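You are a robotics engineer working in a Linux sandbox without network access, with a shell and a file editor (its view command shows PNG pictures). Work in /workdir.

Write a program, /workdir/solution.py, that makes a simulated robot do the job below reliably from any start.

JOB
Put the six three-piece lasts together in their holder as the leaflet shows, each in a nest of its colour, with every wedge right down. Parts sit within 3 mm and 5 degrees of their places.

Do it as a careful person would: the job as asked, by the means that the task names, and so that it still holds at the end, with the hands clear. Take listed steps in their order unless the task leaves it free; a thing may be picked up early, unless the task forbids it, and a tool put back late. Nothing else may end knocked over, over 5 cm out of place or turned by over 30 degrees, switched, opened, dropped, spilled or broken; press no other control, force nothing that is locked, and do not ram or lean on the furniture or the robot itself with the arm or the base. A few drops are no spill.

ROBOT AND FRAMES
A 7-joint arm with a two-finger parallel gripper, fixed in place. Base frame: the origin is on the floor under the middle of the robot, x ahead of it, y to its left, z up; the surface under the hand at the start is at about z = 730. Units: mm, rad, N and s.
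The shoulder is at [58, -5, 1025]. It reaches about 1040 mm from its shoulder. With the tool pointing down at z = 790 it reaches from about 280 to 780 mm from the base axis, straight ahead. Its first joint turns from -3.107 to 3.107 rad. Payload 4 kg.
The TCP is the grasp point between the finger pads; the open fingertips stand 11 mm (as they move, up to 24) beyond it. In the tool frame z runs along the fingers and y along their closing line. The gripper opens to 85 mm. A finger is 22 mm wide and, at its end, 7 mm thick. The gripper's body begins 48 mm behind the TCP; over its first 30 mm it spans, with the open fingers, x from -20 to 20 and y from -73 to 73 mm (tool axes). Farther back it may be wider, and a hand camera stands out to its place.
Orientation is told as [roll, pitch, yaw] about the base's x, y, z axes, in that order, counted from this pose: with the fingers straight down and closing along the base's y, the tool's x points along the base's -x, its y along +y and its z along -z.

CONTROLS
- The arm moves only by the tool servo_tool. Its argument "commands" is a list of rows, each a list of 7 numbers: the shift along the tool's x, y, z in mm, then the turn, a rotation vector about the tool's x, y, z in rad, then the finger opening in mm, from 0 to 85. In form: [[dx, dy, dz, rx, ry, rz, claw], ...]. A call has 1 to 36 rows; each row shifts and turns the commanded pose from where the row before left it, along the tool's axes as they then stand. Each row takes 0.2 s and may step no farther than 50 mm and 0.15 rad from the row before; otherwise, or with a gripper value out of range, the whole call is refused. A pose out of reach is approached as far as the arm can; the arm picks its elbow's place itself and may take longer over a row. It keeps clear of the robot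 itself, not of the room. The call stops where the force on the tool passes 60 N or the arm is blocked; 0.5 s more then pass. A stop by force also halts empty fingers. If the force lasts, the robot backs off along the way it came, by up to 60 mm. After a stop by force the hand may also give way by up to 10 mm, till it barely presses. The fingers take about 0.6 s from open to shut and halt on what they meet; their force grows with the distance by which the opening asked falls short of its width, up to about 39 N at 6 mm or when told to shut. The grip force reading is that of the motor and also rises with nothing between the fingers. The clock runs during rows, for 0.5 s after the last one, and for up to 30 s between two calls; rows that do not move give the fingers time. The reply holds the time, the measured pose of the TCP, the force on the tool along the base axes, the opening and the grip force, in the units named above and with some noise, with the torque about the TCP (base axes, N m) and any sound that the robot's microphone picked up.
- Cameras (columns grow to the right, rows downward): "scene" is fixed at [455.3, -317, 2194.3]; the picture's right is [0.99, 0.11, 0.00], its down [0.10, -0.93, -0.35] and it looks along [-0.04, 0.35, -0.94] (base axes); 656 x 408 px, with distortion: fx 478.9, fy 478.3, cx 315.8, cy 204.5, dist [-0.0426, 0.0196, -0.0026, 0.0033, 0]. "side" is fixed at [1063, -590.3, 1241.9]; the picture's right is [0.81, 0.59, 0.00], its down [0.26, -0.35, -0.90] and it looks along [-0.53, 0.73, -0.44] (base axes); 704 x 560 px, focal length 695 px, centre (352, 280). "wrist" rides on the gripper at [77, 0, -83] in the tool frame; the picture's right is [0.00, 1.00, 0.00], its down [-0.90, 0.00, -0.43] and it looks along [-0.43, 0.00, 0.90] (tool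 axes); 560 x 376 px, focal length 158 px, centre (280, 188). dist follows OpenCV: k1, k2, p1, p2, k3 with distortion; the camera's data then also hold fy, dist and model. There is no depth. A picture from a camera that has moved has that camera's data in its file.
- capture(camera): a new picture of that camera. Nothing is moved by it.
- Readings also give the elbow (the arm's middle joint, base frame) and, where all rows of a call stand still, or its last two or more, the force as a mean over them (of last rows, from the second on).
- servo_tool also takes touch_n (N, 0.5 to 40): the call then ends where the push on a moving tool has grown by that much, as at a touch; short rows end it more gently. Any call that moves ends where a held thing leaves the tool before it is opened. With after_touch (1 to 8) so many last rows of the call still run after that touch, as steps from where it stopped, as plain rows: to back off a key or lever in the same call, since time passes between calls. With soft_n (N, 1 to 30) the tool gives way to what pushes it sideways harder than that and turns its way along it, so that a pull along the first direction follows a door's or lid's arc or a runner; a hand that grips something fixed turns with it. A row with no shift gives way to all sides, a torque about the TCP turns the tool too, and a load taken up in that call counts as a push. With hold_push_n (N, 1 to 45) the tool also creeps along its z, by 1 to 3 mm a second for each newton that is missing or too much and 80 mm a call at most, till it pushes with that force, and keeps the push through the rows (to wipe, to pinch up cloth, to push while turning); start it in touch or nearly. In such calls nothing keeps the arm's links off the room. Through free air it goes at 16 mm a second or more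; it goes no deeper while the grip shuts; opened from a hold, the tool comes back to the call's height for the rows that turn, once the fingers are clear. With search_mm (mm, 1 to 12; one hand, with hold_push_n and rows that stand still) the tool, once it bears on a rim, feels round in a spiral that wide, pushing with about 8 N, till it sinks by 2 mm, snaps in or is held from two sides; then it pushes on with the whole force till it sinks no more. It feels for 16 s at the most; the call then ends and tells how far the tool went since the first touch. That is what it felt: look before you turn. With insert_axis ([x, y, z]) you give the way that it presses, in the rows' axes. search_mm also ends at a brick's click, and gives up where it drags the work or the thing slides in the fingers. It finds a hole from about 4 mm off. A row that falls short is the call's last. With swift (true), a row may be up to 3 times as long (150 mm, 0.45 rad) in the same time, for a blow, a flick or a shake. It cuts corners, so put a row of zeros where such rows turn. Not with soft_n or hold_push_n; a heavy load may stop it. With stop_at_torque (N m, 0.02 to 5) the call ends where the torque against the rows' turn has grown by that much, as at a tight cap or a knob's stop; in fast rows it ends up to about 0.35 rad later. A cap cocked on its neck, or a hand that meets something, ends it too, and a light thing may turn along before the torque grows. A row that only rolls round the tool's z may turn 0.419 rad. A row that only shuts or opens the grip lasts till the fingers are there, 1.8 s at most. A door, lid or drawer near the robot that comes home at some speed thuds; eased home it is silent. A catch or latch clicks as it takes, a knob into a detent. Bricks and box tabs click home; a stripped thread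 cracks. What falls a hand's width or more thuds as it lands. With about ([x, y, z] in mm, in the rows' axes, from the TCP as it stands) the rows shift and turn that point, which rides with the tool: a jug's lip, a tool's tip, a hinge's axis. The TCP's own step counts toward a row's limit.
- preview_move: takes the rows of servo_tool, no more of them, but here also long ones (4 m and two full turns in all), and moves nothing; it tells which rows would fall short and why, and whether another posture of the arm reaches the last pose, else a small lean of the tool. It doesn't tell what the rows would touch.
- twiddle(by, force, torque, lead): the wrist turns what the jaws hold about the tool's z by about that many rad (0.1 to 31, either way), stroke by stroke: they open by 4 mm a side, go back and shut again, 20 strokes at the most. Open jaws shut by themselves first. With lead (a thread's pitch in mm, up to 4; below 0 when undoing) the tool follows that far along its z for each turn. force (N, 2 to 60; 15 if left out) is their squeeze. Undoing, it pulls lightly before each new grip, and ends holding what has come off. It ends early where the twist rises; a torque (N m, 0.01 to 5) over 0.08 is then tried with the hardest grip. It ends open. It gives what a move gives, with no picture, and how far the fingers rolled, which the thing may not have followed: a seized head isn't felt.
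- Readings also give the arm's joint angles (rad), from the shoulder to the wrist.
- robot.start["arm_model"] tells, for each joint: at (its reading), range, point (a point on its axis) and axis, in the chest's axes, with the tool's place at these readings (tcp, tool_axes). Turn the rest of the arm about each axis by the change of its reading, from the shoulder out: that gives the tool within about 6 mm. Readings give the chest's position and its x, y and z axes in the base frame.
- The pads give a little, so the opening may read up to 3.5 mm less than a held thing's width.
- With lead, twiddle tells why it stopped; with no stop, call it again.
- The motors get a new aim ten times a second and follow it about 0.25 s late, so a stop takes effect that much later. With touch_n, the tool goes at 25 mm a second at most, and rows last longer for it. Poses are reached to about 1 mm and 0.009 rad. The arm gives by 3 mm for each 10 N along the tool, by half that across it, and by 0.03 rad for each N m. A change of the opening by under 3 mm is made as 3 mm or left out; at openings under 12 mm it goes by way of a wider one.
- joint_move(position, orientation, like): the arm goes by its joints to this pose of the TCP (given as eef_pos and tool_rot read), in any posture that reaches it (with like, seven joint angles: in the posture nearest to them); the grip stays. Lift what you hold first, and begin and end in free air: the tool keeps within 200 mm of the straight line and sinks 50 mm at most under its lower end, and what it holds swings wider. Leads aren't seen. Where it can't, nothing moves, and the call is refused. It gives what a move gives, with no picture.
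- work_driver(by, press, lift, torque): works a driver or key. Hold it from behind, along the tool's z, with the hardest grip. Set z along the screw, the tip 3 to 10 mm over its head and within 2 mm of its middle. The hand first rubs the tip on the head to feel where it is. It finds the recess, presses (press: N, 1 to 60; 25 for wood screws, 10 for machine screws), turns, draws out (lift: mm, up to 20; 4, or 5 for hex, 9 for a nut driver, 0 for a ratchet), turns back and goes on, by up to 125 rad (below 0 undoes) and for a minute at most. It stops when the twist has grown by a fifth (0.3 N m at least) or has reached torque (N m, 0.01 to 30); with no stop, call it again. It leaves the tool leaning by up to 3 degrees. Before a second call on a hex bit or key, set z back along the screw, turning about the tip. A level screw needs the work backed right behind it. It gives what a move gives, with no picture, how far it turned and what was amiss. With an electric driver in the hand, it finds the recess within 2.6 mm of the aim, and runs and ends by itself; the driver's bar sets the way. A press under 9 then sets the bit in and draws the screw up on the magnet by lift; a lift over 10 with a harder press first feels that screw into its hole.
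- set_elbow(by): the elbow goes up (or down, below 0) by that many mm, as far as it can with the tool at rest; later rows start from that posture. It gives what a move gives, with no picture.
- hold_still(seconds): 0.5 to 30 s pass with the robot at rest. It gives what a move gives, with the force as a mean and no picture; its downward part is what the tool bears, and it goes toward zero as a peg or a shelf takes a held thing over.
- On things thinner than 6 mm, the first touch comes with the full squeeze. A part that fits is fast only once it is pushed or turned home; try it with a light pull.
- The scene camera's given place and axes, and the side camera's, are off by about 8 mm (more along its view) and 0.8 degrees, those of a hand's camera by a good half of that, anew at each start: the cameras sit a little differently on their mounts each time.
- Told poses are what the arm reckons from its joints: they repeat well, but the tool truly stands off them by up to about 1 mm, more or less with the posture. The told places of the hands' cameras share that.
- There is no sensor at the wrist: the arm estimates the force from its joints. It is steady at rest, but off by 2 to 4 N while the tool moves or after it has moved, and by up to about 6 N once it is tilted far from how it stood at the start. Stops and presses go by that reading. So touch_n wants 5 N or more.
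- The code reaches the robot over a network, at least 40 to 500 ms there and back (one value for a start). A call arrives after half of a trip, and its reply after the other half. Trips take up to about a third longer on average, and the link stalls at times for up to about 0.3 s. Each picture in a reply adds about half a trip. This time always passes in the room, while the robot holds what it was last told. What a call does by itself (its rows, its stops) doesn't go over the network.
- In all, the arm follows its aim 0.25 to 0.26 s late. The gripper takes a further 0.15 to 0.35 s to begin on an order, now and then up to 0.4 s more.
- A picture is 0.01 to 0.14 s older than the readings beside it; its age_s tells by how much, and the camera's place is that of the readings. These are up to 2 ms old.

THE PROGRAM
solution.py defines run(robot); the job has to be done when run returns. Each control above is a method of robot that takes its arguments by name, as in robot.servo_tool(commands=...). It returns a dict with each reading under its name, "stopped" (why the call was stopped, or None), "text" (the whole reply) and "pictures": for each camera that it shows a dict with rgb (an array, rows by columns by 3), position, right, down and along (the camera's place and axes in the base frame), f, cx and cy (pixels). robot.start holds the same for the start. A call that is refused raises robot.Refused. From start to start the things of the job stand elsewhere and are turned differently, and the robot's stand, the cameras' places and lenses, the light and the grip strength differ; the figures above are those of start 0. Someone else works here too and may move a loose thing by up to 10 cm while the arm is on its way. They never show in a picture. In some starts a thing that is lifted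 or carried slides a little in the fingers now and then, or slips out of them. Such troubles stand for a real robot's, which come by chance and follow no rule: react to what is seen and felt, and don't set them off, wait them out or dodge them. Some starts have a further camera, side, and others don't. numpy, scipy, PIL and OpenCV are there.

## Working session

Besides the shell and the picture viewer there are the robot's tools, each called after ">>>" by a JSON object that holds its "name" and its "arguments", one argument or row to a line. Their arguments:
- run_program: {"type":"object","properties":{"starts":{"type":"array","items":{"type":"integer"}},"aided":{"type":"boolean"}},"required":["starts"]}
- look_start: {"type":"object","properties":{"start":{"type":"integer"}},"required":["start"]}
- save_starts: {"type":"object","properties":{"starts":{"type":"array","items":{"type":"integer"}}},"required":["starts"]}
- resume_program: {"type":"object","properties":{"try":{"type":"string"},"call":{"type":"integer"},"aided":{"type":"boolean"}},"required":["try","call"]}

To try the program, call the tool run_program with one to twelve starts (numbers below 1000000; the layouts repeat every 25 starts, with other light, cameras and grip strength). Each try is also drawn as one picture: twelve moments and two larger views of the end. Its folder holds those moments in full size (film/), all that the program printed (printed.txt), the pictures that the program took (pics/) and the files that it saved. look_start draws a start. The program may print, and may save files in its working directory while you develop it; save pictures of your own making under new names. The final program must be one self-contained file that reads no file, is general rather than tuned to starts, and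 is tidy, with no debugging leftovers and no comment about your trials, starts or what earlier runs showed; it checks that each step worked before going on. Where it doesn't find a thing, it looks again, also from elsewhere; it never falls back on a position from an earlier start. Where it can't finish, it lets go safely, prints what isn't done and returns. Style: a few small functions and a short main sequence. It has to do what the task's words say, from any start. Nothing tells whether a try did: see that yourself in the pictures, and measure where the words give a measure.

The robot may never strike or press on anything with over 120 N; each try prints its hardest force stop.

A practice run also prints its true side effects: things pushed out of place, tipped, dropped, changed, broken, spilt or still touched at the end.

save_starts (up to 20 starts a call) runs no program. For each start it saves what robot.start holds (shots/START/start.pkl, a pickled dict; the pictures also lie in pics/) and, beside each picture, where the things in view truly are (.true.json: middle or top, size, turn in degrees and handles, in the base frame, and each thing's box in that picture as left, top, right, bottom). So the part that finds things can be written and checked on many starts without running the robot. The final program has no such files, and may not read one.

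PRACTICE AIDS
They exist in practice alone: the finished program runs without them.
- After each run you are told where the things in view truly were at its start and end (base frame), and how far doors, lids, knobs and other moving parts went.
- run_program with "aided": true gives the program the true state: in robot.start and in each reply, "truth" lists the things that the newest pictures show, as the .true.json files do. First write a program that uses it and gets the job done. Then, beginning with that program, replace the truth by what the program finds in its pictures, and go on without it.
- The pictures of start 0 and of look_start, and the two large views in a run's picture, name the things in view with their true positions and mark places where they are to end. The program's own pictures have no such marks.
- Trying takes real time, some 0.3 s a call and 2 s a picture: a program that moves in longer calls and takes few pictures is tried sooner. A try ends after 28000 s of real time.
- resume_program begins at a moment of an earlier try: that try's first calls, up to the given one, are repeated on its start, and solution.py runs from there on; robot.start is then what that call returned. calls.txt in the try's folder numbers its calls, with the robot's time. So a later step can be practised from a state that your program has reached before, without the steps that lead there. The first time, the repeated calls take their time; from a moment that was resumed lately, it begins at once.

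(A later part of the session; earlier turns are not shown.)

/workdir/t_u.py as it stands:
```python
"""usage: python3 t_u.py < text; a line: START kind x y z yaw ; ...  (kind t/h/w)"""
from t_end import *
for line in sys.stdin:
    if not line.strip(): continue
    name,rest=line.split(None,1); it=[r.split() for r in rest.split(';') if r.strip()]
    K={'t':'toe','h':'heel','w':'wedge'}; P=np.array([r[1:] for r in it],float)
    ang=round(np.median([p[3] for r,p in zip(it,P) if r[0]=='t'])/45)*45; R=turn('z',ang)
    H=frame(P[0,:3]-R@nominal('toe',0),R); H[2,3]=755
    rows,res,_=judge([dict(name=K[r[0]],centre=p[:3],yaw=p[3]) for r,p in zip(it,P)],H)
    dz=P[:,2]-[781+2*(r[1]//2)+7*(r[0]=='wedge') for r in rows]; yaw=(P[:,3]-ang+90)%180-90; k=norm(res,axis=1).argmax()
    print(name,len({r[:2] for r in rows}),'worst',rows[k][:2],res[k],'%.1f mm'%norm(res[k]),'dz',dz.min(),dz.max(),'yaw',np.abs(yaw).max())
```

View /workdir/runs/041_start323/film.png

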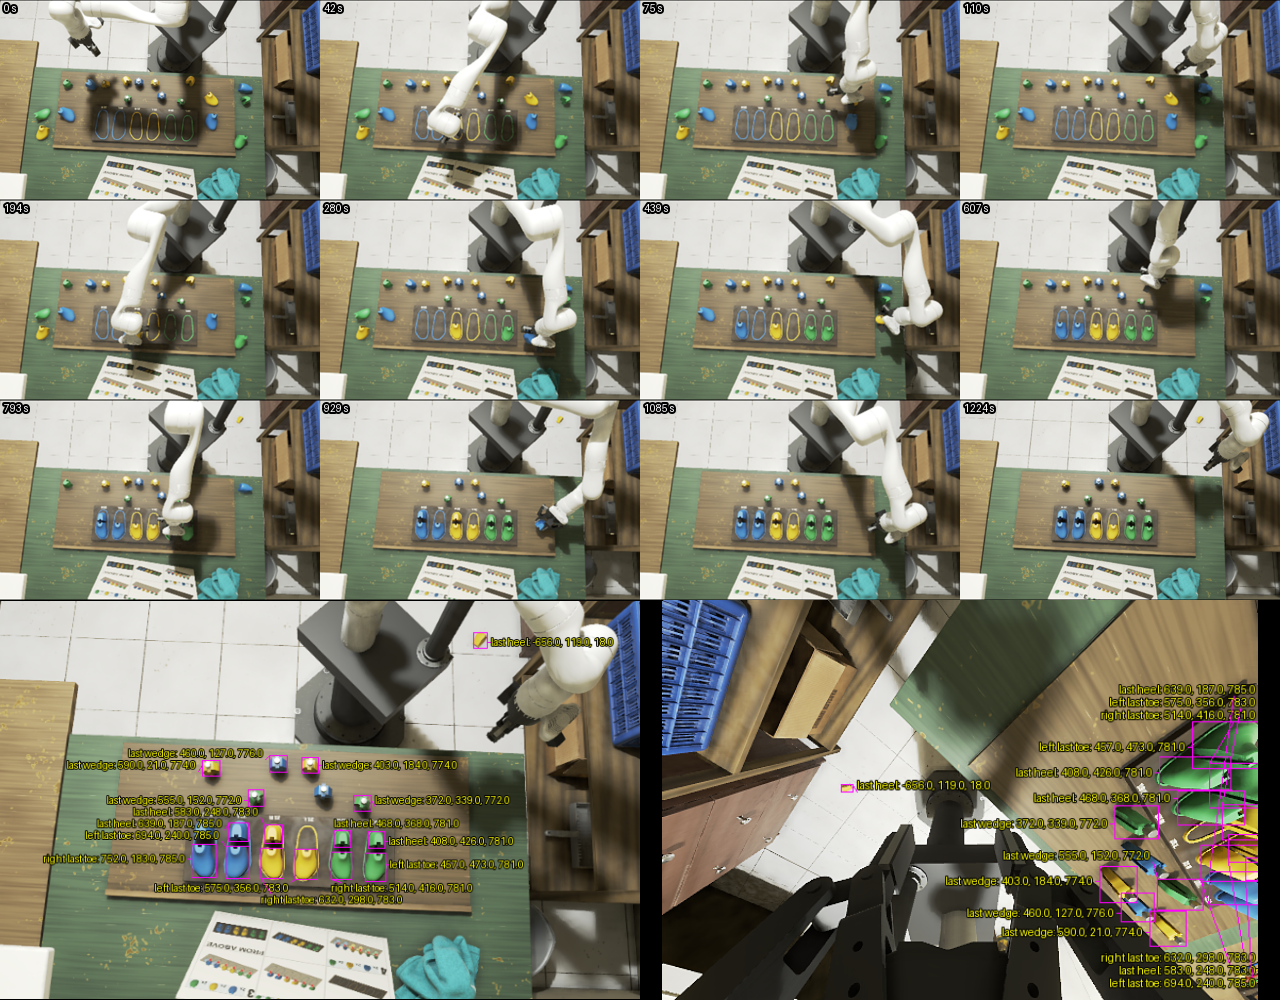

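```bash
cd /workdir && ls runs/041_start323 src; wc -l src/*; cut -c1-170 runs/041_start323/calls.txt | sed -n 380,560p
```

```text
runs/041_start323:
calls.txt
film
film.png
pics
printed.txt
solution.py

src:
00_head.py
05_dev.py
10_shapes.py
20_holder.py
30_view.py
35_find.py
40_arm.py
50_grasp.py
60_bench.py
70_hands.py
80_main.py
   80 src/00_head.py
    9 src/05_dev.py
  200 src/10_shapes.py
   65 src/20_holder.py
  168 src/30_view.py
  159 src/35_find.py
  185 src/40_arm.py
  225 src/50_grasp.py
  202 src/60_bench.py
  182 src/70_hands.py
   76 src/80_main.py
 1551 total
380 717.6 s capture
381 730.5 s servo_tool
382 730.9 s capture
383 732.3 s servo_tool
384 735.5 s servo_tool
385 737.6 s servo_tool
386 739.1 s servo_tool
387 739.5 s capture
388 745.4 s servo_tool
389 745.8 s capture
390 748.1 s servo_tool
391 748.6 s capture
392 750.9 s servo_tool
393 752.9 s servo_tool
394 754.3 s servo_tool
395 756.0 s servo_tool
396 756.4 s capture
397 758.9 s servo_tool
398 759.3 s capture
399 761.2 s servo_tool
400 761.6 s capture
401 764.1 s servo_tool
402 764.4 s capture
403 766.4 s servo_tool
404 766.7 s capture
405 775.0 s servo_tool
406 775.4 s capture
407 776.8 s servo_tool
408 779.8 s servo_tool
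409 782.0 s servo_tool
410 783.4 s servo_tool
411 783.8 s capture
412 788.5 s servo_tool
413 788.8 s capture
414 791.1 s servo_tool
415 791.6 s capture
416 793.3 s servo_tool
417 796.0 s servo_tool
418 797.5 s servo_tool
419 799.2 s servo_tool
420 799.6 s capture
421 803.9 s servo_tool
422 804.3 s capture
423 805.5 s servo_tool
424 808.8 s servo_tool
425 810.8 s servo_tool
426 812.4 s servo_tool
427 812.7 s capture
428 814.9 s servo_tool
429 815.3 s capture
430 817.6 s servo_tool
431 818.0 s capture
432 819.5 s servo_tool
433 822.3 s servo_tool
434 823.8 s servo_tool
435 825.5 s servo_tool
436 825.9 s capture
437 829.5 s servo_tool
438 829.9 s capture
439 831.2 s servo_tool
440 834.3 s servo_tool
441 836.4 s servo_tool
442 837.9 s servo_tool
443 838.2 s capture
444 841.7 s servo_tool
445 842.1 s capture
446 844.5 s servo_tool
447 844.9 s capture
448 846.4 s servo_tool
449 849.5 s servo_tool
450 850.8 s servo_tool
451 852.4 s servo_tool
452 852.8 s capture
453 861.2 s servo_tool
454 864.1 s servo_tool
455 864.6 s capture
456 866.0 s servo_tool
457 869.1 s servo_tool
458 871.1 s servo_tool
459 872.6 s servo_tool
460 873.0 s capture
461 881.4 s servo_tool
462 884.1 s servo_tool
463 884.5 s capture
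464 886.8 s servo_tool
465 887.2 s capture
466 888.7 s servo_tool
467 891.6 s servo_tool
468 893.1 s servo_tool
469 894.8 s servo_tool
470 895.1 s capture
471 909.6 s servo_tool
472 910.0 s capture
473 911.3 s servo_tool
474 914.2 s servo_tool
475 916.4 s servo_tool
476 917.8 s servo_tool
477 918.2 s capture
478 926.1 s servo_tool
479 926.5 s capture
480 929.0 s servo_tool
481 929.4 s capture
482 931.0 s servo_tool
483 933.8 s servo_tool
484 935.3 s servo_tool
485 937.0 s servo_tool
486 941.7 s servo_tool
487 942.1 s capture
488 944.0 s servo_tool
489 944.4 s capture
490 946.7 s servo_tool
491 947.1 s capture
492 948.9 s servo_tool
493 949.3 s capture
494 954.8 s servo_tool
495 955.2 s capture
496 956.5 s servo_tool
497 959.7 s servo_tool
498 961.7 s servo_tool
499 963.2 s servo_tool
500 963.6 s capture
501 968.7 s servo_tool
502 969.1 s capture
503 971.9 s servo_tool
504 972.2 s capture
505 973.8 s servo_tool
506 976.5 s servo_tool
507 978.0 s servo_tool
508 979.7 s servo_tool
509 980.1 s capture
510 985.0 s servo_tool
511 985.4 s capture
512 988.3 s servo_tool
513 988.7 s capture
514 991.5 s servo_tool
515 992.0 s capture
516 994.5 s servo_tool
517 994.9 s capture
518 997.0 s servo_tool
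519 997.4 s capture
520 999.4 s servo_tool
521 999.8 s capture
522 1001.9 s servo_tool
523 1002.3 s capture
524 1004.4 s servo_tool
525 1004.8 s capture
526 1007.0 s servo_tool
527 1007.4 s capture
528 1009.6 s servo_tool
529 1010.1 s capture
530 1012.1 s servo_tool
531 1012.5 s capture
532 1014.6 s servo_tool
533 1015.0 s capture
534 1017.1 s servo_tool
535 1017.5 s capture
536 1019.7 s servo_tool
537 1020.1 s capture
538 1022.2 s servo_tool
539 1022.7 s capture
540 1024.9 s servo_tool
541 1025.3 s capture
542 1027.5 s servo_tool
543 1027.9 s capture
544 1030.2 s servo_tool
545 1030.7 s capture
546 1033.5 s servo_tool
547 1033.9 s capture
548 1036.4 s servo_tool
549 1036.7 s capture
550 1038.8 s servo_tool
551 1039.2 s capture
552 1041.3 s servo_tool
553 1041.7 s capture
554 1043.7 s servo_tool
555 1044.1 s capture
556 1046.2 s servo_tool
557 1046.6 s capture
558 1048.8 s servo_tool
559 1049.2 s capture
560 1051.2 s servo_tool
```

```bash
cd /workdir && cat > u318.txt <<'E'
318 t 528 544 781 -46;h 539 439 781 -44;w 558 457 788 -44;t 585 486 781 -44;h 479 498 781 -46;w 498 517 788 134;t 647 428 783 -44;h 596 377 783 -45;w 674 339 790 -45;t 704 371 783 -45;h 654 319 783 -45;w 616 397 790 -45;t 765 311 785 -46;h 768 199 785 -45;w 790 220 792 -45;t 822 254 785 -45
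319 t 527 403 781 -48;h 478 355 781 -45;w 497 374 788 -44;t 585 345 781 -44;h 538 297 781 -45;w 557 316 788 135;t 646 287 783 -45;h 595 235 783 -44;w 615 256 790 -44;t 703 229 783 -46;h 652 178 783 -44;w 673 198 790 135;t 765 171 785 -45;h 769 56 785 -45;w 790 78 792 -43;t 821 112 785 -43
320 t 420 438 781 -44;h 372 389 781 -45;w 392 409 788 -44;t 479 380 781 -45;h 431 334 781 -46;w 450 352 788 -46;t 540 321 783 -44;h 489 271 783 -45;w 568 233 790 -44;t 598 264 783 -45;h 547 213 783 -44;w 509 291 790 -44;t 658 206 785 -45;h 603 152 785 -47;w 625 173 792 -47;t 717 148 785 -45
321 t 456 544 781 -44;h 468 439 781 -44;w 487 457 788 -44;t 515 486 781 -44;h 409 496 781 -44;w 428 515 788 136;t 576 428 783 -45;h 525 377 783 -45;w 603 338 790 -45;t 633 370 783 -45;h 582 317 783 -44;w 545 398 790 -45;t 695 312 785 -44;h 697 199 785 -45;w 719 220 792 -46;t 752 253 785 -46
322 t 457 544 781 -45;h 466 438 781 -49;w 427 515 788 134;t 515 486 781 -43;h 407 496 781 -45;w 487 457 788 -44;t 575 428 783 -47;h 522 378 783 -46;w 543 398 790 -47;t 633 371 783 -45;h 583 320 783 -45;w 603 340 790 -45;t 695 312 785 -46;h 641 257 785 -44;w 719 221 792 -46;t 752 253 785 -46
324 t 457 473 781 -44;h 409 427 781 -46;w 486 387 788 -46;t 515 416 781 -45;h 467 367 781 -45;w 428 445 788 -46;t 576 357 783 -45;h 583 249 783 -45;w 545 328 790 -45;t 634 300 783 -44;h 524 308 783 -45;w 604 269 790 -44;t 695 241 785 -45;h 700 128 785 -45;w 662 209 792 135;t 752 183 785 -45
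E
python3 t_u.py < u318.txt
```

```text
318 16 worst ('toe', 3) [-1.   1.7] 2.0 mm dz 0.0 0.0 yaw 1.0
319 16 worst ('heel', 3) [-1.71 -0.77] 1.9 mm dz 0.0 0.0 yaw 3.0
320 16 worst ('heel', 0) [ 0.55 -2.26] 2.3 mm dz 0.0 0.0 yaw 2.0
321 16 worst ('heel', 3) [ 0.51 -1.98] 2.0 mm dz 0.0 0.0 yaw 1.0
322 16 worst ('heel', 2) [-1.9  -1.27] 2.3 mm dz 0.0 0.0 yaw 4.0
324 16 worst ('toe', 3) [-0.29  1.99] 2.0 mm dz 0.0 0.0 yaw 1.0
```

```bash
cd /workdir && cat src/40_arm.py src/50_grasp.py
```

```text
# ---------------------------------------------------------------- the arm

DOWN = np.diag([-1.0, 1.0, -1.0])
SHOULDER, UPPER_ARM, FOREARM, HAND = np.array([60.0, 0.0, 1025.0]), 421.0, 314.0, 310.0
STRETCH, OPEN = 722.0, 85.0
CAMERA = frame((77, 0, -83), turn("YZ", [-25.5, 90]))  # in the tool's frame
HOME = frame((450, 0, 1050), turn("z", 180) @ DOWN)
CLEAR_Z = HOLDER_Z + 88  # nothing on the bench stands higher


def fingertip(claw):
    """How far the fingertips stand beyond the TCP."""
    return 11 + 53 * (np.sqrt(1 - ((claw / 2 - 4.9) / 57.15) ** 2) - 0.753)


def hand_boxes(claw):
    """Low and high corners in the tool's frame: pads, fingers, knuckles, linkage, palm, body and cameras."""
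    tip, half = fingertip(claw), claw / 2
    finger = np.array([[(-11, half, tip - 25), (11, half + 8, tip)], [(-11, half, tip - 40), (11, half + 14, tip - 25)],
                       [(-20, half, -70), (20, half + 30, tip - 40)]])
    other = np.sort(finger * [1, -1, 1], 1)
    return np.r_[finger, other, [[(-20, -half, -70), (20, half, -48)], [(-20, -74, -100), (20, 74, min(-48, tip - 68))],
                                 [(-55, -38, -125), (98, 38, -85)], [(-40, -46, -172), (78, 46, -125)],
                                 [(-46, -46, -350), (46, 46, -172)]]]


@cache
def hand_corners(claw):
    return np.vstack([corners(*box) for box in hand_boxes(claw)])


def wrist(tool):
    return tool[..., :3, 3] - HAND * tool[..., :3, 2] - SHOULDER


def posture(tool):
    """The joint angles at which the arm holds the tool so, with its elbow up."""
    x, y, z = wrist(tool)
    q1 = np.arctan2(y, x)
    q4 = np.arccos(np.clip((x * x + y * y + z * z - UPPER_ARM ** 2 - FOREARM ** 2) / (2 * UPPER_ARM * FOREARM), -1, 1))
    q2 = np.arctan2(np.hypot(x, y), z) - np.arctan2(FOREARM * np.sin(q4), UPPER_ARM + FOREARM * np.cos(q4))
    rest = Rotation.from_euler("ZY", [q1, q2 + q4]).as_matrix().T @ tool[:3, :3]
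    q5, q6 = -np.arctan2(rest[1, 2], rest[0, 2]), np.arccos(np.clip(rest[2, 2], -1, 1))
    return np.array([q1, q2, 0, q4, q5, q6, np.arctan2(rest[2, 1], rest[2, 0])])


def reachable(tool):
    if not 290 < norm(wrist(tool)) < STRETCH or norm(wrist(tool)[:2]) < 190:
        return False
    q = posture(tool)
    return abs(q[4]) < 1.7 and 0.35 < q[5] < 1.9 and abs(q[6]) < 2.85


def within_reach(tool):
    """The tool, moved toward or away from the arm's axis if its wrist would be too far or too near."""
    out, height = wrist(tool) * [1, 1, 0], wrist(tool)[2]
    near, far = (np.sqrt(max(r * r - height * height, 190 ** 2)) for r in (290, STRETCH + 3))
    return frame(unit(out) * np.clip(norm(out), near, far) - out) @ tool


def upright(tool):
    return nudge(np.r_[0, 0, 0, swing(tool[:3, 2], -UP)], tool[:3, 3]) @ tool


def glide(start, goal, count, extra_turn=0.0):
    """Poses on the straight way to a goal; the tool leans and rolls about its axis evenly."""
    step = np.r_[goal[:3, 3] - start[:3, 3], swing(start[:3, 2], goal[:3, 2])]
    roll = bearing((inv(nudge(step) @ start) @ goal)[:, 0]) + extra_turn
    return [nudge(share * step, start[:3, 3]) @ start @ frame(axes=turn("z", share * roll))
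            for share in np.arange(1, count + 1) / count]


def line(start, goal, step, extra_turn=0.0):
    angle = degrees_between(start, goal)
    count = max(norm(goal[:3, 3] - start[:3, 3]) / step, angle / 7, (abs(extra_turn) - angle) / 6.5, 1)
    return glide(start, goal, int(np.ceil(count)), extra_turn)


def viewpoint(target, distance, roll=0.0, side=0.0):
    """A tool pose in reach from which the hand camera sees the target well clear of the fingers."""
    for lean in (0, -10, 10, -20, 20, 30, -30, 40, 50, 60, 70):
        axes = turn("ZYX", [bearing(target - SHOULDER), -lean, side]) @ turn("z", 180 + roll) @ DOWN
        tool = frame(target - axes @ [70, 0, distance - 83], axes)
        tool = raised(tool, max(0, CLEAR_Z - lowest(tool, OPEN)))
        if reachable(tool):
            return tool
    return None


def lowest(tool, claw, load=np.zeros((0, 3))):
    return carry(tool, np.r_[hand_corners(round(claw)), load])[:, 2].min()


class Arm:
    """Moves the robot, and keeps track of the pose that it was last told to take."""

    def __init__(self, robot):
        self.robot, self.claw, self.mount = robot, OPEN, np.eye(4)
        self.aim = View(robot.start["pictures"]["wrist"]).told @ inv(CAMERA)
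        self.bias = self.aim[:3, 3] - robot.start["eef_pos"]  # of the readings, against the camera's places
        self.read(robot.start)

    def read(self, reply):
        self.tool = frame(reply["eef_pos"] + self.bias, turn("xyz", np.degrees(reply["tool_rot"])) @ DOWN)
        self.joints, self.width = np.array(reply["joint angles"]), reply["gripper_width"]
        self.force, self.stopped = np.array(reply["force"]), reply["stopped"]

    def look(self):
        view = View(self.robot.capture(camera="wrist")["pictures"]["wrist"], self.mount)
        view.tool, view.claw = view.told @ inv(CAMERA), self.width
        self.bias, self.tool = self.bias + (view.tool - self.tool)[:3, 3] / 8, view.tool
        return view

    def follow(self, poses, **options):
        """Runs through the poses; tells whether it came to the end without a stop."""
        poses = [pose for start, goal in zip([self.aim] + poses, poses) for pose in line(start, goal, 48)]
        for first in range(0, len(poses), 36):
            rows, aim = [], self.aim
            for pose in poses[first:first + 36]:
                step, aim = inv(aim) @ pose, pose
                rows.append([*step[:3, 3], *Rotation.from_matrix(step[:3, :3]).as_rotvec(), self.claw])
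            reply = self.robot.servo_tool(commands=np.array(rows).tolist(), **options)
            if "left the tool" in str(reply["stopped"]):  # the fingers need a moment to shut on nothing
                reply = {**self.robot.hold_still(seconds=1.5), "stopped": reply["stopped"]}
            self.read(reply)
            gap, load = norm((self.tool - aim)[:3, 3]), norm(self.force)
            if self.stopped or gap > 4 + 1.5 * load or degrees_between(self.tool, aim) > 2 + load / 4:
                NOTE("stop", self.stopped, (self.tool - aim)[:3, 3], degrees_between(self.tool, aim), self.force, self.joints) if not options or not self.stopped else 0
                self.aim = self.tool
                return False
            self.aim = glide(aim, self.tool, 4)[0] if gap < 2.5 or load < 3 else aim
        return True

    def move(self, goal, step=40.0, **options):
        return self.follow(line(self.aim, goal, step), **options)

    def grip(self, claw):
        self.claw = float(np.clip(claw, 0, OPEN))
        self.follow([self.aim])

    def way_to(self, goal, load, extra_turn=0.0):
        """Poses that lead up, over everything on the bench, and down to the goal. The tool makes
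        wide turns upright, so that it never comes into line with the forearm."""
        def clear(pose):
            return raised(pose, max(0, CLEAR_Z - lowest(pose, self.width, load)))

        top, above = clear(self.aim), clear(goal)
        way = line(top, above, 36)
        in_line = len(way) > 2 and min(posture(pose)[5] for pose in way) < 0.5
        if extra_turn or in_line or degrees_between(top, above) > 35:
            first, last = (within_reach(clear(upright(pose))) for pose in (top, above))
            way = line(top, first, 36) + line(first, last, 36, extra_turn) + line(last, above, 36)
        way = [within_reach(clear(pose)) for pose in way]
        if top[2, 3] > self.aim[2, 3] + 1:
            way = line(self.aim, top, 40) + [top] + way
        if above[2, 3] > goal[2, 3] + 1:
            way += [above] + line(above, goal, 25)
        rolls = np.unwrap([self.joints[6]] + [posture(pose)[6] for pose in way])
        turns = round((rolls[-1] - posture(goal)[6]) / (2 * np.pi))  # the last joint cannot go all round
        return self.way_to(goal, load, 360.0 * turns) if turns and not extra_turn else way + [goal]

    def unwind(self):
        """Takes the plain posture, elbow up and high over the bench, if there is a way."""
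        home = frame(axes=turn("z", bearing(self.aim[:, 3]))) @ HOME
        NOTE("unwind", self.joints)
        self.follow([raised(self.aim, np.clip(1000 - self.aim[2, 3], 0, 100)), frame(home[:3, 3], self.aim[:3, :3])])
        with suppress(self.robot.Refused):
            angles = Rotation.from_matrix(home[:3, :3] @ DOWN).as_euler("xyz")
            self.read(self.robot.joint_move(position=home[:3, 3].tolist(), orientation=angles.tolist(),
                                            like=posture(home).tolist()))
            self.aim = self.tool

    def travel(self, goal, load=np.zeros((0, 3))):
        """Tells whether the goal was reached. If the arm is or gets wound up, it starts afresh."""
        if abs(self.joints[2]) > 0.9 and self.joints[1] > 0.3:
            self.read(self.robot.set_elbow(by=150))
            NOTE("elbow", self.joints)
        if abs(self.joints[2]) < 1.2 and self.joints[5] > 0:
            arrived = self.follow(self.way_to(goal, load))
            if arrived or self.stopped:
                return arrived
        self.unwind()
        return self.follow(self.way_to(goal, load))



# ---------------------------------------------------------------- planning grasps

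@dataclass
class Grasp:
    tool: np.ndarray  # in the piece's frame
    width: float
    opening: float
    cost: float


def twistiness(points, between):
    """How steeply the width of the points between two pads falls off if they turn a little, as a tangent."""
    def width(shear):
        across = points @ np.array([shear[0], 1, shear[1]], "f4")
        return np.where(between, across, -99).max(-1) - np.where(between, across, 99).min(-1)

    least = np.min([width(shear) for shear in product((-0.07, 0.07), repeat=2)], 0)
    return 10 * (1 - least / np.maximum(width((0, 0)), 1))


def pad_contacts(skin, between):
    """For each place of the pads: how far out, and where, they meet the skin from either side."""
    for side in (1, -1):
        heights = np.where(between, side * skin[:, 1], -99)
        top = heights.max(1)
        patch = np.exp((heights - top[:, None]) * 2)
        yield top, patch @ skin[:, ::2] / patch.sum(1, keepdims=True)


def grasps_along(shape, axes, centre, by_knob):
    """The sound grasps near a point of the piece with the tool's axes given, the best first."""
    skin, weight = ((shape.skin - centre) @ axes).astype("f4"), (shape.middle - centre) @ axes
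    x, tip = np.array(list(product([0], (5, 6, 7)) if by_knob else product(range(-12, 13, 4), range(2, 22, 2))), "f4").T
    inset = np.minimum(11 - np.abs(skin[:, 0] - x[:, None]), 18 - np.abs(skin[:, 2] - tip[:, None] + 18))
    (right, on_right), (left, on_left) = pad_contacts(skin, inset > 0)
    width, contact, twist = right + left, (on_right + on_left) / 2, twistiness(skin, inset > 0)
    slope = (width - sum(top for top, _ in pad_contacts(skin, inset > 3))) / 6
    off_centre = norm((contact - np.c_[x, tip - 12]) * [1, 0.5], axis=1)
    cost = 30 * slope + 20 * np.maximum(twist + 0.05, 0) + 0.25 * off_centre
    cost += 0 if by_knob else 0.15 * norm(contact - weight[::2], axis=1)
    for k in np.argsort(cost):
        middle = (right[k] - left[k]) / 2
        opening = 34.0 if by_knob else min(2 * np.abs(skin[:, 1] - middle).max() + 14, OPEN)
        place = np.array([x[k], middle, tip[k] - fingertip(np.clip(width[k], 0, OPEN))])
        if cost[k] < 16 and twist[k] < 0.16 and 12 < width[k] < (17 if by_knob else opening - 7):
            if not touches(skin - place, width[k] + 1, 0)[2:].any():
                yield Grasp(frame(centre + axes @ place, axes), float(width[k]), float(opening), float(cost[k]))


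def touches(points, claw, margin):
    """Which of the hand's boxes hold any of the points (tool's frame)."""
    boxes = hand_boxes(claw)
    points = points[(np.abs(points[:, 0] - 22) < 82) & (np.abs(points[:, 1]) < 80) & (points[:, 2] < 30)]
    return ((points > boxes[:, :1] - margin) & (points < boxes[:, 1:] + margin)).all(2).any(1)


@cache
def grasp_axes(azimuth, slant, pitch):
    """The tool's axes when it closes at an azimuth from the piece's x, at a slant to its sole,
    and leans by a pitch from its top."""
    return turn("ZXY", [azimuth - 90, slant, pitch]) @ DOWN


@cache
def grasps_of(shape, key, by_knob):
    centre = UP * (shape.points[:, 2].max() - 5) if by_knob else shape.middle
    return list(grasps_along(shape, grasp_axes(*key), centre, by_knob))


@cache
def all_round(shape):
    """The azimuths, slants and pitches, from any side, at which the fingers would not twist the piece."""
    closings = [(azimuth, slant) for slant in range(-90, 91, 10)
                for azimuth in range(0, 360, 10 if abs(slant) < 45 else 30 if abs(slant) < 85 else 360)]
    return [(*closing, pitch) for closing in closings if twistiness(shape.outer @ grasp_axes(*closing, 0), True) < 0.12
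            for pitch in range(-180, 180, 10)]


def backed_off(tool, height):
    """The tool, drawn upward along its pads."""
    return frame(unit(UP - tool[:3, 1] * tool[2, 1]) * height) @ tool


def lean_of(tool):
    return np.degrees(np.arccos(np.clip(-tool[2, 2], -1, 1)))


def level(tool):
    """Whether the tool leans no more than it may, with its pads nearly upright."""
    return lean_of(tool) < 67 and abs(tool[2, 1]) < 0.4


def handy(tool):
    return level(tool) and norm(wrist(tool)) < STRETCH + 40


def standing(pose):
    return pose[2, 2] > 0.8


def awkwardness(tool):
    q = np.abs(posture(tool))
    return lean_of(tool) / 10 + 2 * q[4] + 3 * max(q[6] - 2.2, 0) + 20 * abs(tool[2, 1])


class Planner:
    """Finds grasps by which a piece can be taken from among the others and set down where it is wanted."""

    def __init__(self, holder, piece, others, failures=0):
        self.holder, self.piece, self.shape = holder, piece, piece.shape
        self.whim = partial(np.random.default_rng(failures).uniform, 0, 3 * min(failures, 3))  # varies what has failed
        if piece.shape.kind == "wedge" and piece.pose[:2, 1] @ piece.middle[:2] < 0:
            piece.pose = piece.pose @ ABOUT_FACE
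        self.points = np.vstack([carry(other.pose, np.r_[other.shape.skin[::3], other.shape.outer]) for other in others]
                                + [np.zeros((1, 3))])
        self.others = cKDTree(self.points)

    def above_floor(self, tool, grasp):
        shut, wide = hand_corners(round(grasp.width)), hand_corners(round(grasp.opening))
        hand = carry(inv(self.holder) @ tool, np.r_[shut, wide])
        floor = floor_z(hand, 6)
        before_leaflet = hand[:, 1] < 150 + 0.45 * np.maximum(hand[:, 2] - 26, 0)
        return (before_leaflet & (hand[:, 2] > np.where(floor == 0, 7, floor + 3))).all()

    def can_use(self, pose, grasp):
        tool = pose @ grasp.tool
        if not (self.above_floor(tool, grasp) and reachable(tool)):
            return False
        if abs(posture(tool)[6] - posture(within_reach(upright(tool)))[6]) > np.pi:
            return False
        if norm(wrist(raised(tool, CLEAR_Z - carry(pose, self.shape.outer)[:, 2].min()))) > STRETCH + 3:
            return False
        near = self.points[self.others.query_ball_point(tool[:3, 3], 330)]
        way_down = (backed_off(tool, height) for height in (0, 20, 45))
        return not any(touches(carry(inv(tool), near), grasp.opening, 2.5).any() for tool in way_down)

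    def options(self, poses, keys, by_knob=False):
        """The grasps that work with the piece at each of the poses, with their costs, the best first."""
        ways, used = [], set()
        for key in keys:
            tools = [pose @ frame(self.shape.middle, grasp_axes(*key)) for pose in poses]
            if all(map(handy, tools)):
                cost = abs((key[0] + 45) % 90 - 45) / 15 + sum(map(awkwardness, tools)) + self.whim()
                grasps = (grasp for grasp in grasps_of(self.shape, key, by_knob)
                          if all(self.above_floor(pose @ grasp.tool, grasp) for pose in poses))
                ways += [(cost + grasp.cost + grasp.cost ** 2 / 12, key, grasp)
                         for grasp in islice(grasps, 0, 9, 1 if by_knob else 4)]
        for cost, key, grasp in sorted(ways, key=lambda way: way[0]):
            if key not in used and all(self.can_use(pose, grasp) for pose in poses):
                used.add(key)
                yield cost, grasp

    def into_nest(self, pose, nest):
        """The cost and the grasp for setting the piece into its nest: across its width, the camera over the toe."""
        wedge = self.shape.kind == "wedge"
        keys = product(range(-30, 31, 15) if wedge else [0], [0], range(-20, 41, 5))
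        return next(self.options([pose, nest_pose(self.holder, nest)], keys, wedge), None)

    def takes(self, pose):
        """The grasps by which the piece can be picked up from a pose."""
        if standing(pose):
            keys = product(range(0, 360, 10), [0], range(-65, 66, 5))
            return list(islice(self.options([pose], keys, self.shape.kind == "wedge"), 60))
        return list(self.options([pose], all_round(self.shape)))

    def free_spots(self, away):
        """Places on level ground with the most room around them, near the arm and that far from the piece."""
        local = np.array(list(product(range(-480, 481, 20), range(-220, 61, 20), [0])), float)
        local[:, 2] = floor_z(local)
        spots = carry(self.holder, local[(floor_z(local, 50) == floor_z(local, -50)) & (local[:, 2] < -10)])
        room = self.others.query(spots + UP * 25)[0] * (norm(spots - self.piece.middle, axis=1) > away)
        merit = np.minimum(room, 95) - np.maximum(np.abs(norm(spots[:, :2], axis=1) - 570) - 80, 0) / 3
        chosen = []
        for k in np.argsort(-merit):
            if room[k] > 52 and len(chosen) < 5 and all(norm(spots[k] - other) > 60 for other in chosen):
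                chosen.append(spots[k])
        return chosen

    def releases(self, takes, rest, loosely):
        """The best poses over the origin in which to let go of the piece so that it comes to rest as wanted.
        Let go loosely, it may be tipped a little, or be a little above the ground, to leave room for the hand."""
        middle, ways = carry(rest, self.shape.middle), []
        for (cost, grasp), tilt in product(takes, np.radians((0, 10, 20, 30, 40) if loosely else (0,))):
            axis = unit(swing((rest @ grasp.tool)[:3, 2], -UP))
            pose = nudge(np.r_[0, 0, 0, axis * tilt], middle) @ rest
            pose = raised(pose, -carry(pose, self.shape.outer)[:, 2].min())
            tool = pose @ grasp.tool
            gap = loosely * max(0, 5 - min(lowest(tool, grasp.width), lowest(tool, grasp.opening)))
            footing = carry(inv(rest), cross(axis, UP) * (1.5 * middle[2] * np.tan(tilt) + gap))
            settles = not (tilt or gap) or (self.shape.planes @ np.r_[footing, 1]).max() < 1
            if level(tool) and gap < 14 and settles:
                ways.append((cost + 13 * tilt + gap / 2 + lean_of(tool) / 10, grasp, raised(pose, gap)))
        return sorted(ways, key=lambda way: way[0])[:60]

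    def placings(self, takes, down, away, loosely):
        """Ways to leave the piece on a free spot with a side down: grasp, pose of release and pose of rest."""
        ways, used, rest = [], set(), self.shape.resting(np.array(down))
        releases = self.releases(takes, rest, loosely)
        for key in product(map(tuple, self.free_spots(away)), range(-180, 180, 30)):
            spot, yaw = key
            place, room = frame(spot, turn("z", bearing(spot) - 90 + yaw)), self.others.query(spot + UP * 25)[0]
            extra = abs(yaw) / 50 * standing(rest) + loosely * max(110 - room, 0) / 5 + self.whim()
            ways += [(cost + extra + awkwardness(tool), key, grasp, place @ pose, place @ rest)
                     for cost, grasp, pose in releases if handy(tool := place @ pose @ grasp.tool)]
        for _, key, grasp, pose, at_rest in sorted(ways, key=lambda way: way[0]):
            if key not in used and self.can_use(pose, grasp):
                used.add(key)
                yield grasp, pose, at_rest

    def onto_feet(self, pose, nest, away):
        ways = self.placings(self.takes(pose), -UP, away, not standing(pose))
        return next((way[:2] for way in ways if nest is None or self.into_nest(way[2], nest)), None)

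    def via_free_spot(self, nest):
        """A grasp, and a pose on a free spot from which the piece can go on to a nest; with no nest, one out of the
        way. A piece that cannot be stood up from where it lies is first laid on its cut face, or in a better place."""
        pose, away = self.piece.pose, 120 if nest is None else 0
        way = self.onto_feet(pose, nest, away)
        if way or standing(pose):
            return way
        takes, sides = self.takes(pose), CUT_FACES[self.shape.kind] + [-pose[2, :3]]
        ways = (way for down in sides for way in islice(self.placings(takes, down, away, True), 12))
        return next((way[:2] for way in ways if nest is None or self.onto_feet(way[2], nest, 0)), None)
```

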